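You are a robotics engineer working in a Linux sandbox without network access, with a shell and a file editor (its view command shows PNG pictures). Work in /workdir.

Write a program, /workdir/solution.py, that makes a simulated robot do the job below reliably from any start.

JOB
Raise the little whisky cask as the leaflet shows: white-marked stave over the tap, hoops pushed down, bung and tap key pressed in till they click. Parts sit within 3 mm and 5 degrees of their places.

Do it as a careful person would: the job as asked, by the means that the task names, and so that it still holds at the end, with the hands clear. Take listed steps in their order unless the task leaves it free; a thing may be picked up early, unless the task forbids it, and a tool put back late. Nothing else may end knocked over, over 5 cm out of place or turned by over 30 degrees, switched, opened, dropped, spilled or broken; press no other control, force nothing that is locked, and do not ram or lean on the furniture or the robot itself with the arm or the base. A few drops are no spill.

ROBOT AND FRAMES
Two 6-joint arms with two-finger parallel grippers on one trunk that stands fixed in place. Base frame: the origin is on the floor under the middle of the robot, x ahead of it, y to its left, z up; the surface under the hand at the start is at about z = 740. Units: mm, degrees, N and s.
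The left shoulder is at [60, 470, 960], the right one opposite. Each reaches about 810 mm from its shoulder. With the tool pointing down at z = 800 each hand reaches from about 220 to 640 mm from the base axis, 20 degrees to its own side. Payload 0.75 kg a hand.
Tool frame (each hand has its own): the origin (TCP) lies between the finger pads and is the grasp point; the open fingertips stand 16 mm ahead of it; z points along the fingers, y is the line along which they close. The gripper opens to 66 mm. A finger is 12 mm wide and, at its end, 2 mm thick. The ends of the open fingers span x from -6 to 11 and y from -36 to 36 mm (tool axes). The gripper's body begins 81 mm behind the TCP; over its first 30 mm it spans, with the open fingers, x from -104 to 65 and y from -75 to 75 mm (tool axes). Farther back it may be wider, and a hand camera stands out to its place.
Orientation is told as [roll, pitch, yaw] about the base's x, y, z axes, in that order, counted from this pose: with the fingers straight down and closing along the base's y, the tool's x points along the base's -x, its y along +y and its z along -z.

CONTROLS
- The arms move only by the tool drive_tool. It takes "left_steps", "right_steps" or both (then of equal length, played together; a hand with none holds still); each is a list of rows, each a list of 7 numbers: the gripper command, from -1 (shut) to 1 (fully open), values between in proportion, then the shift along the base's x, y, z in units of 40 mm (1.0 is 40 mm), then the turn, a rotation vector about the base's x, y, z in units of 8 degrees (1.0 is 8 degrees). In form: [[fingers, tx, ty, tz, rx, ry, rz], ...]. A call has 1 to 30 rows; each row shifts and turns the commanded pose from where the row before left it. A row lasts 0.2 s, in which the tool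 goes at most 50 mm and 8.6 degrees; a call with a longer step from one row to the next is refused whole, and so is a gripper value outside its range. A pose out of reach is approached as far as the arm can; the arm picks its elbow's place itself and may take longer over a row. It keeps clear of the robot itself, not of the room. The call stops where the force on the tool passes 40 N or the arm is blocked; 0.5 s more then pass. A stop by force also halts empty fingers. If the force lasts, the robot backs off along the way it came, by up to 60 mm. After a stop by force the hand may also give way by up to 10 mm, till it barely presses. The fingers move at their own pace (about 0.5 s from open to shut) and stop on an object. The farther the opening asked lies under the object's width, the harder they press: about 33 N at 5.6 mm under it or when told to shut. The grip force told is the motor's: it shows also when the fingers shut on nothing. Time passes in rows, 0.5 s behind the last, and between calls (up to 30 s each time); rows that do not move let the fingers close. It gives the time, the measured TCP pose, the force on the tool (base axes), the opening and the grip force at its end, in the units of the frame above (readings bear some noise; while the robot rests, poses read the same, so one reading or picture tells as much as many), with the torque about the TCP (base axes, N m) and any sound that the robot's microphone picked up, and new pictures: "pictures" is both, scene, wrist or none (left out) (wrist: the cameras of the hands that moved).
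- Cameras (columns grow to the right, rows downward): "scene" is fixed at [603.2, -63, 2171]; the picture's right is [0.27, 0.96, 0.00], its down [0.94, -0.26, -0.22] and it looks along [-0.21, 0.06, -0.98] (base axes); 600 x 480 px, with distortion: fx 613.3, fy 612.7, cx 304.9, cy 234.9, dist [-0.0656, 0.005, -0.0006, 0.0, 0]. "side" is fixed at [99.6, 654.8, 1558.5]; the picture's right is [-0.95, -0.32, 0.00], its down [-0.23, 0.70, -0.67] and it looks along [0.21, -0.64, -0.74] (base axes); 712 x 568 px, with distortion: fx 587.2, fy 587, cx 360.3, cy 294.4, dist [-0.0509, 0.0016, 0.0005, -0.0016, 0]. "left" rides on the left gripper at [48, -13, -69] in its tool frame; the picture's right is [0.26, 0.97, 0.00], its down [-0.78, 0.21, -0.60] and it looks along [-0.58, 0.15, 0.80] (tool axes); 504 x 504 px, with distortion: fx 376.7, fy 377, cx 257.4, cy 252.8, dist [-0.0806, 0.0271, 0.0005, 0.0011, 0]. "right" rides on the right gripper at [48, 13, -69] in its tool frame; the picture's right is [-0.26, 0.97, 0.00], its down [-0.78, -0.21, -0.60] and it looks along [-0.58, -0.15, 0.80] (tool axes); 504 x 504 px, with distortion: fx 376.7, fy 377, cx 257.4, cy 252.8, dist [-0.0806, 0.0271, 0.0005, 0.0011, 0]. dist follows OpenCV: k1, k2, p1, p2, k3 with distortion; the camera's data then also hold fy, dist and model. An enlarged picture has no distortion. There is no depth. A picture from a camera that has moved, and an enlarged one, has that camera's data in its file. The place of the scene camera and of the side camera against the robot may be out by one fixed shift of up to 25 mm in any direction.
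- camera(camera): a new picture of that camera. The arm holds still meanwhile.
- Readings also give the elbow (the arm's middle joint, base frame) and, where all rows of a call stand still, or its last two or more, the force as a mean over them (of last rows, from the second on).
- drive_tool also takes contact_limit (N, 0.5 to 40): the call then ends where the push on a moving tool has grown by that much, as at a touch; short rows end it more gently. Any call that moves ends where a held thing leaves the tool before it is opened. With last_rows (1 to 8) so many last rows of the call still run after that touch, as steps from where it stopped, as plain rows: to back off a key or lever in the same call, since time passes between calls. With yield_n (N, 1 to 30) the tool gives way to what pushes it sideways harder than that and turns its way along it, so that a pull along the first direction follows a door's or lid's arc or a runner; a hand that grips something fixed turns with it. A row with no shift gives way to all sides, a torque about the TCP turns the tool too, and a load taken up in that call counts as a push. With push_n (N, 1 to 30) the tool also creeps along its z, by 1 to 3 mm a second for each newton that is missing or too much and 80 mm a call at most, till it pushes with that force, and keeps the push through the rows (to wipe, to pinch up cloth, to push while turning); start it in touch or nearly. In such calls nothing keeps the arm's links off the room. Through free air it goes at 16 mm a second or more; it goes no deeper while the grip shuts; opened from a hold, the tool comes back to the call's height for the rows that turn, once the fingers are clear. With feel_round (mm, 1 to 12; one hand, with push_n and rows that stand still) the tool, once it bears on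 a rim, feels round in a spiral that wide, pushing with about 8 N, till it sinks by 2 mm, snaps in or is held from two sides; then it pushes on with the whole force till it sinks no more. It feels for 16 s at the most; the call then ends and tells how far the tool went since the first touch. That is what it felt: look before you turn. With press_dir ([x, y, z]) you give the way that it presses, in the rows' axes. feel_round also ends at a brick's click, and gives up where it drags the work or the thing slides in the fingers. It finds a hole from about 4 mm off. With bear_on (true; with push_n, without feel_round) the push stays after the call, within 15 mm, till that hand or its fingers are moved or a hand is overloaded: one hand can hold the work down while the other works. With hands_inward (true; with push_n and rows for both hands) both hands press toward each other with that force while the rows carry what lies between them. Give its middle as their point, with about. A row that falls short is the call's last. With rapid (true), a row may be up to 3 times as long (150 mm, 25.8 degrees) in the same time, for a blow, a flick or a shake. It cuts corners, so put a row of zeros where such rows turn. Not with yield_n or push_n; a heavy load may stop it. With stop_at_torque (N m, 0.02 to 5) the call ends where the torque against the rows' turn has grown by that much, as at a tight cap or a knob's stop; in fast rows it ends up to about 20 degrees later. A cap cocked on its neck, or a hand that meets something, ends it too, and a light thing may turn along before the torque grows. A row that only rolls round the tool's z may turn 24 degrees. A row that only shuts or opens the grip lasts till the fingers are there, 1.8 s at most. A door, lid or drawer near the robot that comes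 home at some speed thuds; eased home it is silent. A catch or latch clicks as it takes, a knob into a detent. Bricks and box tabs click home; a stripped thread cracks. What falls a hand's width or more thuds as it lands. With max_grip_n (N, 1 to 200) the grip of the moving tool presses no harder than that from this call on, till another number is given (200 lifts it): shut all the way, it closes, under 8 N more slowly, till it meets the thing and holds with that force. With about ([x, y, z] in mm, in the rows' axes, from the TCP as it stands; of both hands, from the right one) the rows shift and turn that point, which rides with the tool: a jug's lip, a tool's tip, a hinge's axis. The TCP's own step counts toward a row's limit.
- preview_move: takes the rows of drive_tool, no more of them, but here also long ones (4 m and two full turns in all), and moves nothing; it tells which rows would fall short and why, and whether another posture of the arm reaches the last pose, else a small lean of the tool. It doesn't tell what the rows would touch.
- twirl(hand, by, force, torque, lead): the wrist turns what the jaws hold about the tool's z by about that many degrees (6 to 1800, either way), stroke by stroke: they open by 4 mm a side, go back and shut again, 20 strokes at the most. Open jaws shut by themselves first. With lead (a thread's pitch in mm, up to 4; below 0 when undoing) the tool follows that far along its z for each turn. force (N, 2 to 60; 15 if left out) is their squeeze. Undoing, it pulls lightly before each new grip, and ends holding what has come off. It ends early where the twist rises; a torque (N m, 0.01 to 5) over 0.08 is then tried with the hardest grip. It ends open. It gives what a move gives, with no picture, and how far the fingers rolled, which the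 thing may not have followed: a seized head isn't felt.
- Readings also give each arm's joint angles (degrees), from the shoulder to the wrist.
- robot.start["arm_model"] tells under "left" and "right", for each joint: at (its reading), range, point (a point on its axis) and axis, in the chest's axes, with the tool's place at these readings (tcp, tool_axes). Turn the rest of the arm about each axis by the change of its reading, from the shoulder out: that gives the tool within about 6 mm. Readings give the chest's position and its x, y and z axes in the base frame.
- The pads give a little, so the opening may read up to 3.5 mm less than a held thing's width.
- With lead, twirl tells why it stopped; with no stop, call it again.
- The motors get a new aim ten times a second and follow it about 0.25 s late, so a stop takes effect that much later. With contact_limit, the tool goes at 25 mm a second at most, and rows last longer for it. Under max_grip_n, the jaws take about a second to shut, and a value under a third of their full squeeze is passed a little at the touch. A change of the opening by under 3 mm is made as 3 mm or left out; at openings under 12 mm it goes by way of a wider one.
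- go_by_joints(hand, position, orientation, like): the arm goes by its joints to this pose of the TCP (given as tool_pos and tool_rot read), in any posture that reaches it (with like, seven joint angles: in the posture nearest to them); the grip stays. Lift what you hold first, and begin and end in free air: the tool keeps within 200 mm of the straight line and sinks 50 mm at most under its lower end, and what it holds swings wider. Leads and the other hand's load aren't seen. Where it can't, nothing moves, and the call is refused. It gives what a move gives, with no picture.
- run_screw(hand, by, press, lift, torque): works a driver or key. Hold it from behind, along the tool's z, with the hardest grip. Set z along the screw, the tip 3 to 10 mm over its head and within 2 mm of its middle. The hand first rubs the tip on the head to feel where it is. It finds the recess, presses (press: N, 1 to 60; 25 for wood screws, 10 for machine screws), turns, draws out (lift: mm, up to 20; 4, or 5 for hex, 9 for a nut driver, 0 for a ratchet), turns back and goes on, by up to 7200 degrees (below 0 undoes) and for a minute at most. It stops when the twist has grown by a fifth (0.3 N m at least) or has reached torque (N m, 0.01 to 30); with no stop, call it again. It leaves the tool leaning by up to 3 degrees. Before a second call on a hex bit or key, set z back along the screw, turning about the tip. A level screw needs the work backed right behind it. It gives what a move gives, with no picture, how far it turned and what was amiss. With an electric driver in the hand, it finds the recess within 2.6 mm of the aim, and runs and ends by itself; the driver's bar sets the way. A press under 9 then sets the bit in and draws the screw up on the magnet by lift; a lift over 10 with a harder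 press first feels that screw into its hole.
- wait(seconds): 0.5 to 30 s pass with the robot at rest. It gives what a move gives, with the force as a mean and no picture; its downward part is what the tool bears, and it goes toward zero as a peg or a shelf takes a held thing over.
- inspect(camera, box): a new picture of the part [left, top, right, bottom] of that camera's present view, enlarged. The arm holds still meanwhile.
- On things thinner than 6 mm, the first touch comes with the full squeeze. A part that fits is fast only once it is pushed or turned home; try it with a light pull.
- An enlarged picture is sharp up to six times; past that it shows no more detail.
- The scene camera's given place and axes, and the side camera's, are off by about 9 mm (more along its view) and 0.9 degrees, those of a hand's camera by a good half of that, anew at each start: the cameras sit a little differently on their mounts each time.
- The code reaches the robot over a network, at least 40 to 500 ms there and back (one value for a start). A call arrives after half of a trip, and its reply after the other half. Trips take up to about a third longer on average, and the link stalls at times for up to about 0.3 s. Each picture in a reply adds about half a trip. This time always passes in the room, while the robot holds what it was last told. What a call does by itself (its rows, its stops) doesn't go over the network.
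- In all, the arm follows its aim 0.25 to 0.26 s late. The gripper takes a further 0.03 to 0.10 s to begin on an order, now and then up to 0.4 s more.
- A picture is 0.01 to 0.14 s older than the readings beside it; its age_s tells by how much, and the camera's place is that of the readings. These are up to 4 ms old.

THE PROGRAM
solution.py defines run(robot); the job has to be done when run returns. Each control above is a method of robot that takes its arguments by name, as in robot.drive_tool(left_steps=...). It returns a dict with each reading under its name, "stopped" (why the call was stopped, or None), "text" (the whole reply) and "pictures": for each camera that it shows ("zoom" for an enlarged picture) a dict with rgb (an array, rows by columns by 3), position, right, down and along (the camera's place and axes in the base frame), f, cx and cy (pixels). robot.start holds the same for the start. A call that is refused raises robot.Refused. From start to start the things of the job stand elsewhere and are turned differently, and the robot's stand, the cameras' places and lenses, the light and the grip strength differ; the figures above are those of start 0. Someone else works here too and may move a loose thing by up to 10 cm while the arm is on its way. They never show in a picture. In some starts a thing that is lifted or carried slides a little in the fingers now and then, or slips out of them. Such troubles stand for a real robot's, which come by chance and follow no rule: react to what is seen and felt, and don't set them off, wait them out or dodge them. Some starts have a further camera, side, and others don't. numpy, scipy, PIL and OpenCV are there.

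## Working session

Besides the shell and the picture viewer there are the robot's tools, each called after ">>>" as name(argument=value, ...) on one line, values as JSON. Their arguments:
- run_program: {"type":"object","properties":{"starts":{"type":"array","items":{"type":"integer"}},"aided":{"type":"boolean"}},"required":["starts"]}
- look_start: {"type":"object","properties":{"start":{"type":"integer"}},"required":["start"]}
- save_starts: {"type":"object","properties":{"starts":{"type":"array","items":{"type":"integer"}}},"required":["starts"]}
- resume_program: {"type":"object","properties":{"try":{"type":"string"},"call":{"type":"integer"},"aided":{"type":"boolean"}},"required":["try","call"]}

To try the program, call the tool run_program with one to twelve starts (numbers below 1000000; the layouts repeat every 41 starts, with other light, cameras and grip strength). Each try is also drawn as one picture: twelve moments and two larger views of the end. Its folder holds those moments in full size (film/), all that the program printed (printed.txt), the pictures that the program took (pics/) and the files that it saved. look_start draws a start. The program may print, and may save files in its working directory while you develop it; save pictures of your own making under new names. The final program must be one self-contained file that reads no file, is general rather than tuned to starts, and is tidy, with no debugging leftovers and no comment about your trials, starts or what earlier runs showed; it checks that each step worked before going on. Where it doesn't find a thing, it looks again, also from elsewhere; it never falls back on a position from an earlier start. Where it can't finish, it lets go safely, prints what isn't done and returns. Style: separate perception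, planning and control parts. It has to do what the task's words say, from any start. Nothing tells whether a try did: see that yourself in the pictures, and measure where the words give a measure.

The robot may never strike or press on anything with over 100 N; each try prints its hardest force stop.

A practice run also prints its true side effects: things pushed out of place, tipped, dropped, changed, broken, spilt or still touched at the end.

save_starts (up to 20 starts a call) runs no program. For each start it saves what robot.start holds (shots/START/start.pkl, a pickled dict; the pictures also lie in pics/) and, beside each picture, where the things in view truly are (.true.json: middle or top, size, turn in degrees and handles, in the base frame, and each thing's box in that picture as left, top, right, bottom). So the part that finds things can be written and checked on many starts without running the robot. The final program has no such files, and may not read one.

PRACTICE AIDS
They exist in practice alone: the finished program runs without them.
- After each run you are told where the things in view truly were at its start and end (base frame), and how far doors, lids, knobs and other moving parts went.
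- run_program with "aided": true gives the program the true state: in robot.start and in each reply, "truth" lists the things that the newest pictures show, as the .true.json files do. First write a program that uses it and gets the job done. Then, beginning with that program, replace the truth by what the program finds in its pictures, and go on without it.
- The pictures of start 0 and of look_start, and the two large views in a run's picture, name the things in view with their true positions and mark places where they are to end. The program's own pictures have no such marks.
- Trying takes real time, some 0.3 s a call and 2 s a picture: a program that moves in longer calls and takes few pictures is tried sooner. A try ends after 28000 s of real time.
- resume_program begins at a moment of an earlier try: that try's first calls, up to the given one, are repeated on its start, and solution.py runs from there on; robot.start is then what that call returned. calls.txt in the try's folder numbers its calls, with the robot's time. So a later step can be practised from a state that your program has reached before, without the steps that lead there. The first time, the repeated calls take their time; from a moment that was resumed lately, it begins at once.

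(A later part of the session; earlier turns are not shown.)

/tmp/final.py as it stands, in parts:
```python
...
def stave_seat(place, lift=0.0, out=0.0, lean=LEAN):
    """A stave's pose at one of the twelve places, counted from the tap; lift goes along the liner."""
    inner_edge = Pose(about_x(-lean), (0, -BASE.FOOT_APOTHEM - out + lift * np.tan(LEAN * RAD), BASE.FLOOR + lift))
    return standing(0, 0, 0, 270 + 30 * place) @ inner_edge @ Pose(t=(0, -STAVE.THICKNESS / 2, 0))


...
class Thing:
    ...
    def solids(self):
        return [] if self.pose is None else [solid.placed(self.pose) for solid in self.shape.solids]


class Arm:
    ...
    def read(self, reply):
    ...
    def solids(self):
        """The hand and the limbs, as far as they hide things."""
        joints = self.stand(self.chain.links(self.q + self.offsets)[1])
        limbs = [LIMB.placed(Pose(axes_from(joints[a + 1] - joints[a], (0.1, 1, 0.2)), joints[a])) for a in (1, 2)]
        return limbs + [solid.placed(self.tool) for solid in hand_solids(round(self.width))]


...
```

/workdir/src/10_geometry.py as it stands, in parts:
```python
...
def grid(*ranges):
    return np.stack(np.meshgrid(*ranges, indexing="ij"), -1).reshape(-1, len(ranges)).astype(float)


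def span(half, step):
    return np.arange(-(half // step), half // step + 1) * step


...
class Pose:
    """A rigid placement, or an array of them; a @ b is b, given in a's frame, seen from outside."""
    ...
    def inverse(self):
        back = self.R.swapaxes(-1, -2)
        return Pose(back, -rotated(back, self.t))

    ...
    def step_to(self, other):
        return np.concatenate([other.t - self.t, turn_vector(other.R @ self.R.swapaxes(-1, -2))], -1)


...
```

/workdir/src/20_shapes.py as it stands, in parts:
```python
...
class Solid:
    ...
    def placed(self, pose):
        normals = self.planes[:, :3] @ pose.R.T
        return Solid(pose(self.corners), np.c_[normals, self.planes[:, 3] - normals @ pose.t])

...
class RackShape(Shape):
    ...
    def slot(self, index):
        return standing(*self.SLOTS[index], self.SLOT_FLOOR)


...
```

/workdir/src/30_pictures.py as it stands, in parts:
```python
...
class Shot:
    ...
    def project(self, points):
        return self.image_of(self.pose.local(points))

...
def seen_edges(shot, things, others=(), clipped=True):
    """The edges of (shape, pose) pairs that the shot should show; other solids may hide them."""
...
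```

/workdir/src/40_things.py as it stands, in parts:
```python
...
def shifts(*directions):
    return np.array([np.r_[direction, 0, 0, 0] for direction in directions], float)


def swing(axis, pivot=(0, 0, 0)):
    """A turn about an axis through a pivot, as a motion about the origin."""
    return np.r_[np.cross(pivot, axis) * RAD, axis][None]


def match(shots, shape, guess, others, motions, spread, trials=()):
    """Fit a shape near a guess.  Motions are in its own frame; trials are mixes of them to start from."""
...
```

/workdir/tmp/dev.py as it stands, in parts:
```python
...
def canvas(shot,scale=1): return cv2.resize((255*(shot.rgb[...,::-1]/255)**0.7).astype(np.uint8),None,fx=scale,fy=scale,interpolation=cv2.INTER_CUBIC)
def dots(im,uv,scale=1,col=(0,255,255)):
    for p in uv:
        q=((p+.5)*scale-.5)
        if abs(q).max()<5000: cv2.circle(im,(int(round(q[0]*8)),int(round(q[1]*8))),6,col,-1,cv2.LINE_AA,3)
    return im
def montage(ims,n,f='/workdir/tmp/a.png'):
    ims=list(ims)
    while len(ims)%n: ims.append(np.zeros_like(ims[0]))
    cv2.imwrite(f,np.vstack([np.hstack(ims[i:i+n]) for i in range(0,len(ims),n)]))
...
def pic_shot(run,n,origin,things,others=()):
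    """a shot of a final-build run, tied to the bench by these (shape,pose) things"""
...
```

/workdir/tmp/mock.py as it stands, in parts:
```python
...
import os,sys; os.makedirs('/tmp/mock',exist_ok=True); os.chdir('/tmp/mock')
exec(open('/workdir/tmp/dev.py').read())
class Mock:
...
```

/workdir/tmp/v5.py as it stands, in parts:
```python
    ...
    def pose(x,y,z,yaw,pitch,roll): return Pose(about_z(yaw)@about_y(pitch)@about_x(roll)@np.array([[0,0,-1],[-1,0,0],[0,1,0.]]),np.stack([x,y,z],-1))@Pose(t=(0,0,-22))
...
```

View /workdir/tmp/a.png

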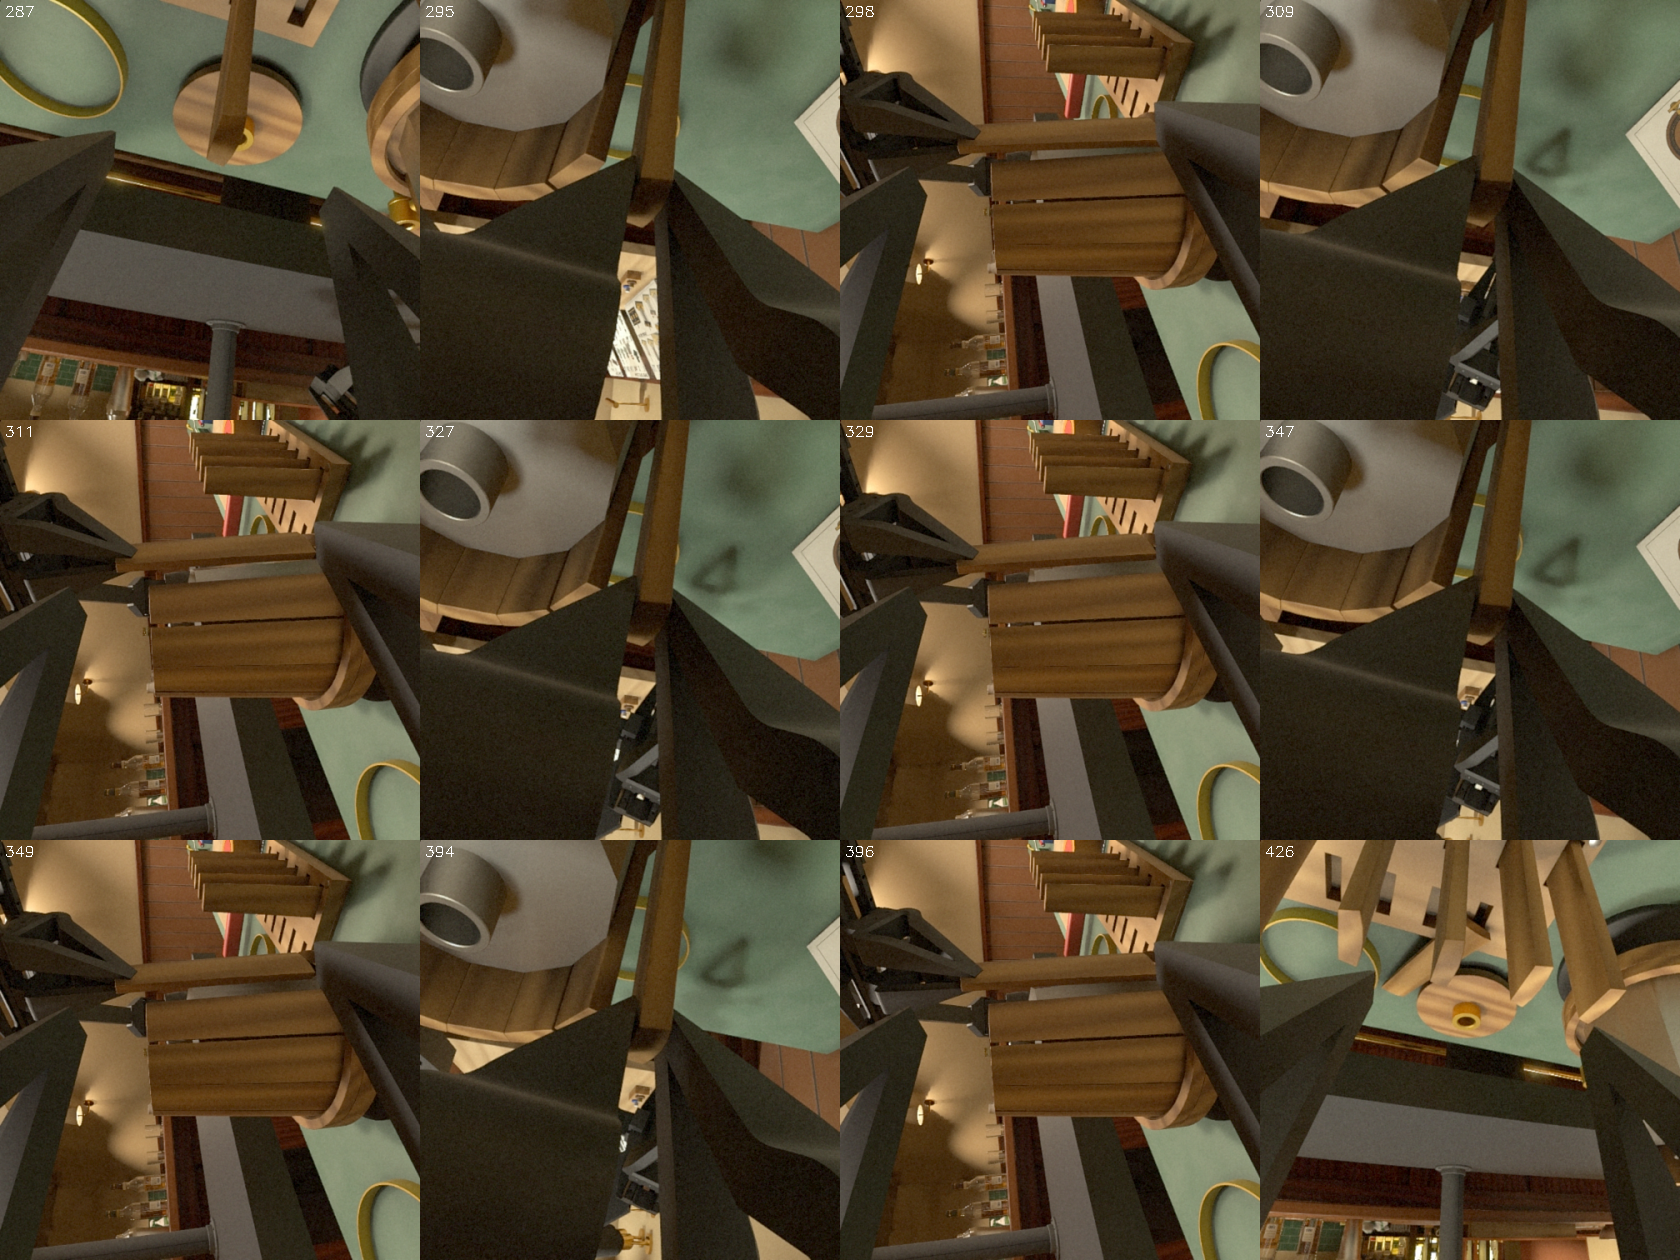

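```bash
cd /workdir && cat src/25_world.py src/35_calibration.py src/57_views.py; grep -n "def stave_seat" -A14 src/20_shapes.py
```

```text
# ======================================================================================
# What is known of the bench and the arms
# ======================================================================================
# The bench's frame has its origin on the table under the cask's axis; the tap points along -x.

BASE_POSE = standing(0, 0, 0, 180)
RACK_POSE = standing(11.0, 135.9, 0)
HOLDER_POSE = standing(-15.6, -305.6, 0)
FIXTURES = [(BASE, BASE_POSE), (RACK, RACK_POSE), (HOLDER, HOLDER_POSE)]
FIXTURE_SOLIDS = [solid.placed(pose) for shape, pose in FIXTURES for solid in shape.solids]
USUAL_STAND = standing(-400, 0, -TABLE)
TABLE_CORNER = np.array([-196.0, -366.0])
LOOSE_LAYER = block(-900, 900, -900, 900, -200, 42)
# The neighbouring work on the table, the wall lamps to the right and to the left, and the wall.
KEEP_OUT = [block(-160, 700, 395, 1200, 0, 150), block(120, 700, -500, -315, 365, 560), block(145, 700, 335, 900, 415, 620),
            block(420, 900, -900, 1200, 0, 900)]
PLATE = block(-500, 117, -700, 700, -400, -126.5)
LEAFLET_WIDTH = 425.0
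LIMB = drum(45, -30, 330, sides=8)
BALLS_PER_LIMB = 7
ARM_BASE_RADIUS = 130.0
LEAN = 5.0
CASK_TOP = 202.3


def stave_seat(place, lift=0.0, out=0.0, lean=LEAN):
    """A stave's pose at one of the twelve places, counted from the tap; lift goes along the liner."""
    inner_edge = Pose(about_x(-lean), (0, -BASE.FOOT_APOTHEM - out + lift * np.tan(LEAN * RAD), BASE.FLOOR + lift))
    return standing(0, 0, 0, 270 + 30 * place) @ inner_edge @ Pose(t=(0, -STAVE.THICKNESS / 2, 0))


def leaflet_solid(width):
    return Solid([(x, y, z) for y in (-width / 2, width / 2) for x, z in ((-6, 0), (150, 330), (300, 330), (300, 0))])


def alike(shape, pose):
    """The poses that look the same as this one."""
    return [pose @ Pose(about_z(angle)) for angle in range(0, 360, shape.period)]


def table_grid(spacing):
    return grid(np.arange(-200, 265, spacing), np.arange(-372, 405, spacing), [0])


def cask_radius(z):
    return 66.03 - (z - BASE.FLOOR) * np.tan(LEAN * RAD)


def groove_place(pose):
    """The place at which a stave with this pose stands, or None if it is not at the groove."""
    if length(pose.t[:2]) < 80 and pose.t[2] > 50 and pose.R[2, 2] > 0.9:
        return round((azimuth_of(pose.t) - 180) / 30) % 12
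    return None


class Thing:
    """A loose part and the pose in which it is to end.  Its pose is None while nobody knows where it is."""

    def __init__(self, name, shape, home=None, pose=None):
        self.name, self.shape, self.home, self.pose = name, shape, home, pose
        self.looks, self.sure, self.failed_grips = shape, pose is not None, []

    @property
    def centre(self):
        return self.pose(self.shape.skin.mean(0))

    @property
    def on_table(self):
        return self.centre[2] < 45

    def has_arrived(self):
        """Whether it is at its home, but for being pushed the last of the way."""
        if self.pose is None:
            return False
        offset = self.home.local(self.pose.t)
        if self.shape is STAVE:
            return groove_place(self.pose) is not None and abs(offset[0]) < 3.5 and length(offset[1:]) < 5
        if self.shape in HOOPS:
            rim = self.over_the_staves()
            return length(offset[:2]) < (12 if rim.max() < 1.5 else 1.6) and not self.on_table and rim.mean() < -0.8
        return length(offset[:2]) < 4 and abs(offset[2]) < (3 if self.shape is LID else 14) and self.pose.R[2, 2] > 0.98

    def over_the_staves(self):
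        """How high points of a hoop's lower edge are over the staves' tops."""
        return self.pose(circle(self.shape.radius, 0, 12)[:, :3])[:, 2] - CASK_TOP

    def stands_off(self):
        """How far a stave's upper part is from the liner."""
        return STAVE.CHEST[1] - self.home.local(self.pose(STAVE.CHEST))[1]

    def is_home(self, height=1.5, angle=3.3):
        """Whether it sits at its place, with something to spare."""
        if not self.has_arrived():
            return False
        if self.shape is STAVE:
            return self.stands_off() < 2.5
        offset = self.home.inverse() @ self.pose
        twist = abs(wrap(azimuth_of(offset.R[:, 0]), 180)) if self.shape is KEY else 0
        return offset.t[2] < height and max(twist, angle_between(offset.R[:, 2], EZ)) < angle

    def solids(self):
        return [] if self.pose is None else [solid.placed(self.pose) for solid in self.shape.solids]


class Arm:
    """One arm: its readings, what it holds, and the calibration that turns readings into true poses."""

    def __init__(self, hand, start):
        self.hand, self.chain = hand, Chain(hand, start)
        self.offsets, self.mount, self.stand = np.zeros(6), Pose(), USUAL_STAND
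        self.held, self.grip = None, None
        self.read(start)

    def read(self, reply):
        told = self.chain.joints_of(reply[self.hand + "_joint angles"])
        pose = pose_from_reading(reply[self.hand + "_tool_pos"], reply[self.hand + "_tool_rot"])
        J, weights = self.chain.jacobian(told), np.array([0.1, 0.1, 0.1, 1, 1, 1])
        self.q = told + np.linalg.solve(J.T * weights @ J + np.eye(6), J.T * weights @ self.chain.tool(told).step_to(pose))
        self.width = reply[self.hand + "_gripper_width"]
        if self.held:
            self.held.pose = self.tool @ self.grip.inverse()

    @property
    def tool(self):
        return self.tool_at(self.q)

    def tool_at(self, q):
        return self.stand @ self.chain.tool(q + self.offsets)

    def jacobian(self, point=(0, 0, 0)):
        """The step over the bench of a point of the tool's frame, for one degree of each joint."""
        return np.kron(np.eye(2), self.stand.R) @ self.chain.jacobian(self.q + self.offsets, self.stand.local(self.tool(point)))

    def joints_for(self, tool, spare=0.0):
        """The readings that go with a tool pose; not numbers unless all joints have that much to spare."""
        q = self.chain.solve(self.stand.inverse() @ tool) - self.offsets
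        usable = ((q > JOINT_LOW + spare) & (q < JOINT_HIGH - spare)).all(-1, keepdims=True)
        return np.where(usable, q, np.nan)

    def balls(self, q, width, load=()):
        """Centres and radii of balls that stand for the arm, the hand and points that it carries."""
        tool, joints, _ = self.chain.links(q + self.offsets)
        hand = np.vstack([hand_balls(round(width)), np.c_[np.reshape(load, (-1, 3)), np.zeros(len(load))]])
        share = np.linspace(0, 1, BALLS_PER_LIMB)[:, None]
        limbs = [joints[..., [a], :] * (1 - share) + joints[..., [a + 1], :] * share for a in (1, 2)]
        centres = np.concatenate([tool(hand[:, :3])] + limbs, -2)
        return self.stand(centres), np.r_[hand[:, 3], np.full(2 * BALLS_PER_LIMB, 42.0)]

    def plate_gap(self, q):
        """How far the hand keeps from the plate that the arms stand on, as the robot itself reckons it."""
        balls = hand_balls(30)[hand_balls(30)[:, 3] > 0]
        return (PLATE.gap(self.chain.tool(q)(balls[:, :3]) - self.chain.shoulder * (1, 0, 1)) - balls[:, 3]).min(-1)

    def solids(self):
        """The hand and the limbs, as far as they hide things."""
        joints = self.stand(self.chain.links(self.q + self.offsets)[1])
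        limbs = [LIMB.placed(Pose(axes_from(joints[a + 1] - joints[a], (0.1, 1, 0.2)), joints[a])) for a in (1, 2)]
        return limbs + [solid.placed(self.tool) for solid in hand_solids(round(self.width))]


class World:
    """The arms and the parts.  A grip is the tool's pose in the frame of the thing it holds."""

    def __init__(self, start):
        self.arms = [Arm(hand, start) for hand in HANDS]
        self.staves = [Thing("stave", STAVE, pose=RACK_POSE @ RACK.slot(index)) for index in range(12)]
        self.hoops = [Thing(size + " hoop", shape, standing(0, 0, z))
                      for size, shape, z in zip(("large", "medium", "small"), HOOPS, (95.7, 135.7, 175.5))]
        self.lid = Thing("lid", LID, standing(0, 0, CASK_TOP - LID.UNDERSIDE))
        self.bung = Thing("bung", BUNG, self.lid.home.shifted((LID.TOP - BUNG.SHANK + 1.2) * EZ))
        self.key = Thing("tap key", KEY, standing(-BASE.TAP_X, 0, BASE.TAP_TOP - KEY.SHANK, 90))
        self.loose = self.hoops + [self.lid, self.bung, self.key]
        self.things = self.staves + self.loose
        self.leaflet = leaflet_solid(720).placed(standing(195, 0, 0))
        self.clicked = False

    def other(self, arm):
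        return self.arms[1 - self.arms.index(arm)]

    def shoulders(self):
        return np.array([arm.stand(arm.chain.shoulder) for arm in self.arms])

    def solids(self, without=()):
        left, right = self.shoulders()
        plate = PLATE.placed(Pose(axes_from(EZ, left - right), (left + right) / 2))
        parts = [solid for thing in self.things if thing not in without for solid in thing.solids()]
        return FIXTURE_SOLIDS + [plate, self.leaflet] + parts



# ======================================================================================
# Perception: finding the bench, and calibrating the arms on it
# ======================================================================================

def find_bench(shot, staves):
    """The bench's pose in the frame that the shot's pose is told in, or None.

    The liner's round top is looked for all over the table.  The rim under it then tells how the
    camera is tilted, and the tap and the rack tell how the bench is turned.
    """
    told = shot.pose
    top = np.vstack([circle(48.7, BASE.TOP, 40), circle(11.8, BASE.NECK, 10), circle(9.0, BASE.NECK, 8)])
    pixels = grid(np.arange(30, 480, 3), np.arange(30, 480, 3))
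    centres = np.vstack([shot.on_level(pixels, BASE.TOP + doubt) for doubt in (-25, 0, 25)])
    centres = centres[np.linalg.norm(centres - told.t, axis=1) < 700]
    scores, _ = edge_scores(shot, top, Pose().shifted(centres - BASE.TOP * EZ), 2.0)
    things, best = FIXTURES + [(stave.shape, stave.pose) for stave in staves], (0.68, None)
    for centre in centres[peaks(scores, shot.project(centres), 30, 4)]:
        shot.pose = told
        bench = Pose(t=centre - BASE.TOP * EZ)
        fit = fit_edges([(shot, np.c_[bench(top[:, :3]), top[:, 3:]])], centre, (20, 20, 20), (6, 4, 3), np.eye(6)[:3])
        bench, centre = bench.shifted(fit.step), centre + fit.step
        rim = np.vstack([circle(77.1, BASE.RIM, 60), circle(68.7, BASE.RIM, 60), circle(77.1, 46.6, 60)])
        rim = rim[unhidden(rim[:, :3], bench.local(told.t), BASE.solids)]
        tilted = bench.turned(grid(span(9, 0.75), span(9, 0.75), [0]), centre)
        bench = tilted[edge_scores(shot, rim, tilted, 1.5)[0].argmax()]
        turns = []
        for yaw in range(0, 360, 20):
            shot.pose = (bench @ standing(0, 0, 0, yaw)).inverse() @ told
            edges, near = seen_edges(shot, things, clipped=False)[::3], span(10, 0.5)
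            score = edge_scores(shot, edges, Pose().turned(np.outer(near, EZ), 0), 2.0)[0]
            turns.append((score.max(), yaw + near[score.argmax()]))
        (_, second), (_, first) = sorted(turns)[-2:]
        for yaw in (first, first - 5, first + 5, second):
            shot.pose = (bench @ standing(0, 0, 0, yaw)).inverse() @ told
            for _ in range(3):
                fit = locate_camera(shot, things, (), (15, 15, 15, 3, 3, 3), 12)
            if fit.count > 300 and fit.support > best[0]:
                best = fit.support, told @ shot.pose.inverse()
        if best[1] is not None:
            break
    shot.pose = told
    return best[1]


def root_of(information):
    values, vectors = np.linalg.eigh(information)
    return (vectors * np.sqrt(np.maximum(values, 0))).T


def loosened(information, slack):
    """What is left of the information if the value itself wanders by the slack."""
    return np.linalg.solve(np.eye(len(slack)) + information * np.square(slack), information)


class Calibration:
    """Fits an arm's joint offsets, camera mount and stand to all its sightings of the bench."""
    OFFSET_SPREAD = np.array([2, 1.5, 2, 4, 3, 4.0])

    def __init__(self, arm):
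        self.arm, self.sightings, self.mounts, self.covariance = arm, [], [], 100 * np.eye(18)

    def begin_anew(self, stand):
        self.sightings, self.covariance, self.arm.offsets, self.arm.stand = [], 100 * np.eye(18), np.zeros(6), stand
        self.arm.mount = self.mounts[-1][0]

    def see_fingers(self, shot):
        mount, fit = find_mount(shot, self.arm.chain.tool(self.arm.q), self.arm.width)
        if fit.support > 0.5 or not self.mounts:
            self.mounts.append((mount, loosened(fit.information, [0.2] * 3 + [0.1] * 3) + np.diag([0.005] * 3 + [1.0] * 3)))
            if not self.sightings:
                self.arm.mount = mount

    def see_bench(self, camera, information):
        self.sightings.append((self.arm.q, camera, root_of(loosened(information, [0.25] * 3 + [0.04] * 3))))
        for _ in range(4 if len(self.sightings) < 6 else 2):
            self.improve()

    def sensitivity(self, q):
        """The camera's poses in these postures, and their steps for a step of each unknown."""
        arm = self.arm
        tools = arm.tool_at(q)
        cameras = tools @ arm.mount
        J = np.zeros((len(q), 6, 18))
        J[:, :, :6] = np.kron(np.eye(2), arm.stand.R) @ arm.chain.jacobian(q + arm.offsets, arm.stand.local(cameras.t))
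        J[:, :3, 6:9] = J[:, 3:, 9:12] = tools.R
        J[:, :, 12:] = np.eye(6)
        J[:, :3, 15:] = np.cross(np.eye(3), cameras.t[:, None]).swapaxes(1, 2) * RAD
        return cameras, J

    def doubt(self, q):
        """About how far off (mm) things in front of the camera may seem in these postures."""
        J = self.sensitivity(np.atleast_2d(q))[1] * np.array([1, 1, 1, 3, 3, 3])[:, None]
        return np.sqrt((J @ self.covariance * J).sum((1, 2)))

    def improve(self):
        arm = self.arm
        q, seen, roots = zip(*self.sightings)
        cameras, J = self.sensitivity(np.array(q))
        misses = rotated(np.array(roots), cameras.step_to(Pose.stack(seen)))
        sizes = np.linalg.norm(misses, axis=1)
        weights = 1 / np.hypot(1, sizes / max(3.0, 2 * np.median(sizes) if len(q) > 5 else 1e9))
        rows, targets = list(np.array(roots) @ J * weights[:, None, None]), list(misses * weights[:, None])
        for mount, information in self.mounts:
            rows.append(root_of(information) @ np.eye(18)[6:12])
            targets.append(root_of(information) @ arm.mount.step_to(mount))
        rows += [np.eye(18)[:6] / self.OFFSET_SPREAD[:, None], np.eye(18)[14:17] / [[1.5], [0.15], [0.15]]]
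        level = np.r_[arm.stand.inverse().t[2] - TABLE, np.cross(arm.stand.R[:, 2], EZ)[:2] / RAD]
        targets += [-arm.offsets / self.OFFSET_SPREAD, level / [1.5, 0.15, 0.15]]
        rows = np.vstack(rows)
        self.covariance = np.linalg.inv(rows.T @ rows)
        step = self.covariance @ rows.T @ np.concatenate(targets)
        arm.offsets, arm.mount = arm.offsets + step[:6], arm.mount.moved(step[6:12])
        arm.stand = arm.stand.turned(step[15:], 0).shifted(step[12:15])
# ======================================================================================
# Planning: views, and pushes with the fingertips
# ======================================================================================

AIM_RAY = unit([0, -0.25, 1])


def view_postures(arm, centre, distances, elevations):
    """Postures in which the hand's camera looks at a point through the gap of the open fingers."""
    distance, elevation, azimuth, roll = grid(distances, elevations, np.arange(0, 360, 20), np.arange(0, 360, 30)).T
    R = about_z(azimuth) @ about_y(-90 - elevation) @ about_z(roll)
    cameras = Pose(R @ axes_from(AIM_RAY, EY).T, centre - R[..., 2] * distance[:, None])
    q = arm.joints_for(cameras @ arm.mount.inverse(), 8)
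    return q[np.isfinite(q[:, 0])]


def view_distances(shape):
    return np.ptp(shape.skin, axis=0).max() * 0.7 + np.array([130, 180, 250, 330])


def sameness(eyes, shots):
    """A cost for camera places near those of earlier shots."""
    return sum(12 * np.maximum(150 - np.linalg.norm(eyes - shot.pose.t, axis=1), 0) for shot in shots)


def best_view(room, points, solids, distances, elevations, dislike):
    """(cost, posture) for a near view of these points with few of them hidden; dislike rates the camera's places."""
    arm, centre = room.arm, points.mean(0)
    postures = view_postures(arm, centre, distances, elevations)
    if not len(postures):
        return np.inf, None
    eyes = (arm.tool_at(postures) @ arm.mount).t
    costs = 0.5 * travel(postures, arm.q) + 4 * np.linalg.norm(eyes - centre, axis=1) + dislike(eyes)
    costs += 200 * strain(postures) + 8 * np.maximum(np.abs(postures[:, 3]) - 70, 0)
    order = np.argsort(costs)[:700]
    order = order[room.at(postures[order]) > 25]
    order = order[np.sort(np.unique(np.round(eyes[order]), axis=0, return_index=True)[1])][:50]
    totals = [costs[k] + 2500 * (1 - unhidden(points, eyes[k], solids).mean()) for k in order]
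    return (min(totals), postures[order[np.argmin(totals)]]) if totals else (np.inf, None)


Push = collections.namedtuple("Push", "kind cost point outward depth arm tool", defaults=(None, None))
# The shut fingers touch with their very edge, hook over a stave's top, or stand with their end across a hoop's rim.
BY_EDGE, BY_HOOK, BY_END = "edge", "hook", "end"
GUIDED_BELOW = CASK_TOP - 6


def waiting_pose(push, tool):
    out, up = (22, 12) if push.kind == BY_EDGE else (7, 24)
    return tool.shifted(out * push.outward + up * EZ)


def pushing_pose(arm, push, solids):
    """(cost, tool) for the shut fingers to touch a push's point from outside, as steeply as can be."""
    tilts = {BY_EDGE: np.arange(15, 71, 5), BY_HOOK: np.arange(-55, 16, 10), BY_END: np.arange(-5, 36, 10)}[push.kind]
    swivel, tilt, roll = grid(span(75, 15), tilts, np.arange(0, 360, 15)).T
    R = about_z(azimuth_of(push.outward) + swivel) @ about_y(tilt) @ about_z(roll) @ FINGERS_DOWN
    ends, roots = (box_corners(*section) @ R.swapaxes(-1, -2)
                   for section in ((-1.7, 8, -2, 2, 16.4), (-18.9, 17.6, -22.3, 22.3, -31)))
    if push.kind == BY_HOOK:
        share = (ends[..., 2].min(1, keepdims=True) + 5 - ends[..., 2]) / np.maximum((roots - ends)[..., 2], 1)
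        ends = ends + (roots - ends) * share[..., None]
    proud = ends @ push.outward - (ends @ push.outward).min(1, keepdims=True)
    weights = np.exp(-proud * (push.kind != BY_END))[..., None]
    tools = Pose(R, push.point - (ends * weights).sum(1) / weights.sum(1))
    before, after = tools.shifted(4 * push.outward + 6 * EZ), tools.shifted(-3 * push.outward - 12 * EZ)
    postures = arm.joints_for(Pose.stack([before, waiting_pose(push, tools), after]), 5)
    awkward = 10 - np.sort(proud)[:, 2] if push.kind == BY_END else np.sort(proud)[:, 1]
    costs = np.nan_to_num((tilt / 30) ** 2 + 0.3 * awkward + strain(postures).max(0), nan=np.inf)
    order = np.argsort(costs)[:np.isfinite(costs).sum()]
    room = Room(arm, solids, 0)
    for some in np.array_split(order, len(order) // 100 + 1) if len(order) else ():
        free = some[(room.at(postures[0, some], 8) > 2.5) & (room.at(postures[1, some], 20) > 12)]
        if len(free):
            return costs[free[0]], tools[free[0]]
    return np.inf, None


def handiest_push(world, pushes, without):
    """One of the pushes, with the arm and the tool's pose for it; None if none is within reach."""
    solids, options = world.solids(without) + [LOOSE_LAYER], []
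    for push, arm in itertools.product(pushes, world.arms):
        cost, tool = pushing_pose(arm, push, solids)
        if tool is not None:
            options.append(push._replace(cost=push.cost + cost, arm=arm, tool=tool))
    return min(options, key=lambda push: push.cost, default=None)


def leaning_push(world, stave):
    """The push that lays a stave onto the liner: best where the liner backs it, else just over its tipping point."""
    outward, top = unit(stave.home.t * (1, 1, 0)), (0, -STAVE.THICKNESS / 2, STAVE.LENGTH)
    return handiest_push(world, [Push(BY_EDGE, 0, stave.pose(STAVE.CHEST), outward, stave.stands_off() + 4),
                                 Push(BY_HOOK, 6, stave.pose(top), outward, (stave.pose(top) - stave.home(top)) @ outward + 1)], [])


def driving_push(world, hoop, futile):
    """The next push on a hoop's rim.  The hoop rocks: its middle sinks by a third of the push's depth, and its far side rises."""
    above, pushes = hoop.pose.t[2] - hoop.home.t[2], []
    for outward in map(heading, range(0, 360, 30)):
        across = unit(outward @ hoop.pose.R * (1, 1, 0))
        rim = hoop.pose(across * hoop.shape.top_radius + hoop.shape.HEIGHT * EZ)
        rise = hoop.pose.R[2] @ across * hoop.shape.radius
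        hold = CASK_TOP - hoop.pose.t[2] + rise
        depth = min(1.3 * above + 0.75 * rise, 1.6 * (rise + 8), max(3 * hold - 8, 5))
        cost = -0.8 * rise + sum(3 * max(outward @ push.outward, 0) ** 4 for push in futile)
        if rim[2] < GUIDED_BELOW:
            pushes.append(Push(BY_EDGE, cost, cask_radius(rim[2]) * outward + rim[2] * EZ, outward, depth))
        elif rim[2] - CASK_TOP > max(4, depth - 6):
            pushes.append(Push(BY_END, cost, rim - outward, outward, rim[2] - CASK_TOP))
        else:
            pushes.append(Push(BY_EDGE, cost, rim - 0.8 * outward, outward, depth))
    return handiest_push(world, [push for push in pushes if push.depth > 1.5], [hoop])
```

```bash
cd /workdir && cat > tmp/k1.py <<'E'
exec(open('/workdir/tmp/dev.py').read())
run='038_start311'; origin=(400,-5.5)
rack=[(STAVE,RACK_POSE@RACK.slot(i)) for i in range(12)]
rack=[(s,p) for s,p in rack if p.t[0]>50 and p.t[1]<300]
ring=[STAVE.solids[0].placed(stave_seat(k)) for k in range(6)]
ims=[]
for a,b in ((295,298),(309,311),(327,329),(347,349),(370,372),(394,396)):
    L=pic_shot(run,a,origin,rack,ring); R=pic_shot(run,b,origin,rack,ring)
    guess=stave_seat(6,21,13,3)
    mot=np.vstack([shifts(EX,EY,EZ),swing(EX,(0,0,130)),swing(EY,(0,0,130)),swing(EZ)])
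    s=match([R],STAVE,guess,FIXTURE_SOLIDS+ring,mot,(3,3,3,2,2,2),grid(span(4,1),span(4,1),span(4,2),span(3,1)))
    print(a,b,'L',round(L.fit.support,2),L.fit.count,'R',round(R.fit.support,2),R.fit.count,R.pose.t,'stave',round(s.support,2),s.count,Pose().step_to(guess.inverse()@s.pose))
    if a in (295,394):
      for sh in (L,R):
        im=canvas(sh,1.6); e=seen_edges(sh,FIXTURES+rack,ring); dots(im,sh.project(e[:,:3]),1.6)
        e=seen_edges(sh,[(STAVE,guess)],FIXTURE_SOLIDS+ring); dots(im,sh.project(e[:,:3]),1.6,(255,0,255)); ims.append(im)
montage(ims,2)
E
timeout 500 python3 tmp/k1.py
```

```text
295 298 L 0.81 43 R 0.76 458 [ 178.77 -190.1   198.77] stave 0.8 55 [ 2.95  3.43  0.94  0.69 -1.09  0.21]
309 311 L 0.71 48 R 0.76 463 [ 181.46 -189.35  198.3 ] stave 0.7 56 [ 8.41 -0.67  0.89 -0.21 -2.39  1.54]
327 329 L 0.89 55 R 0.75 461 [ 178.37 -188.87  197.13] stave 0.62 52 [ 4.35 -0.96 -1.15 -0.78 -1.46  1.64]
347 349 L 0.85 53 R 0.76 456 [ 177.21 -189.09  195.42] stave 0.77 56 [11.65  5.16 -0.19  0.94 -3.76  1.35]
370 372 L 0.81 52 R 0.8 457 [ 178.71 -188.95  196.16] stave 0.85 55 [ 5.13  3.8   2.74  1.42 -1.21  1.28]
394 396 L 0.8 51 R 0.77 456 [ 177.99 -188.52  196.34] stave 0.71 52 [ 2.81 -0.12 -3.13 -0.06 -0.74  0.71]
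```

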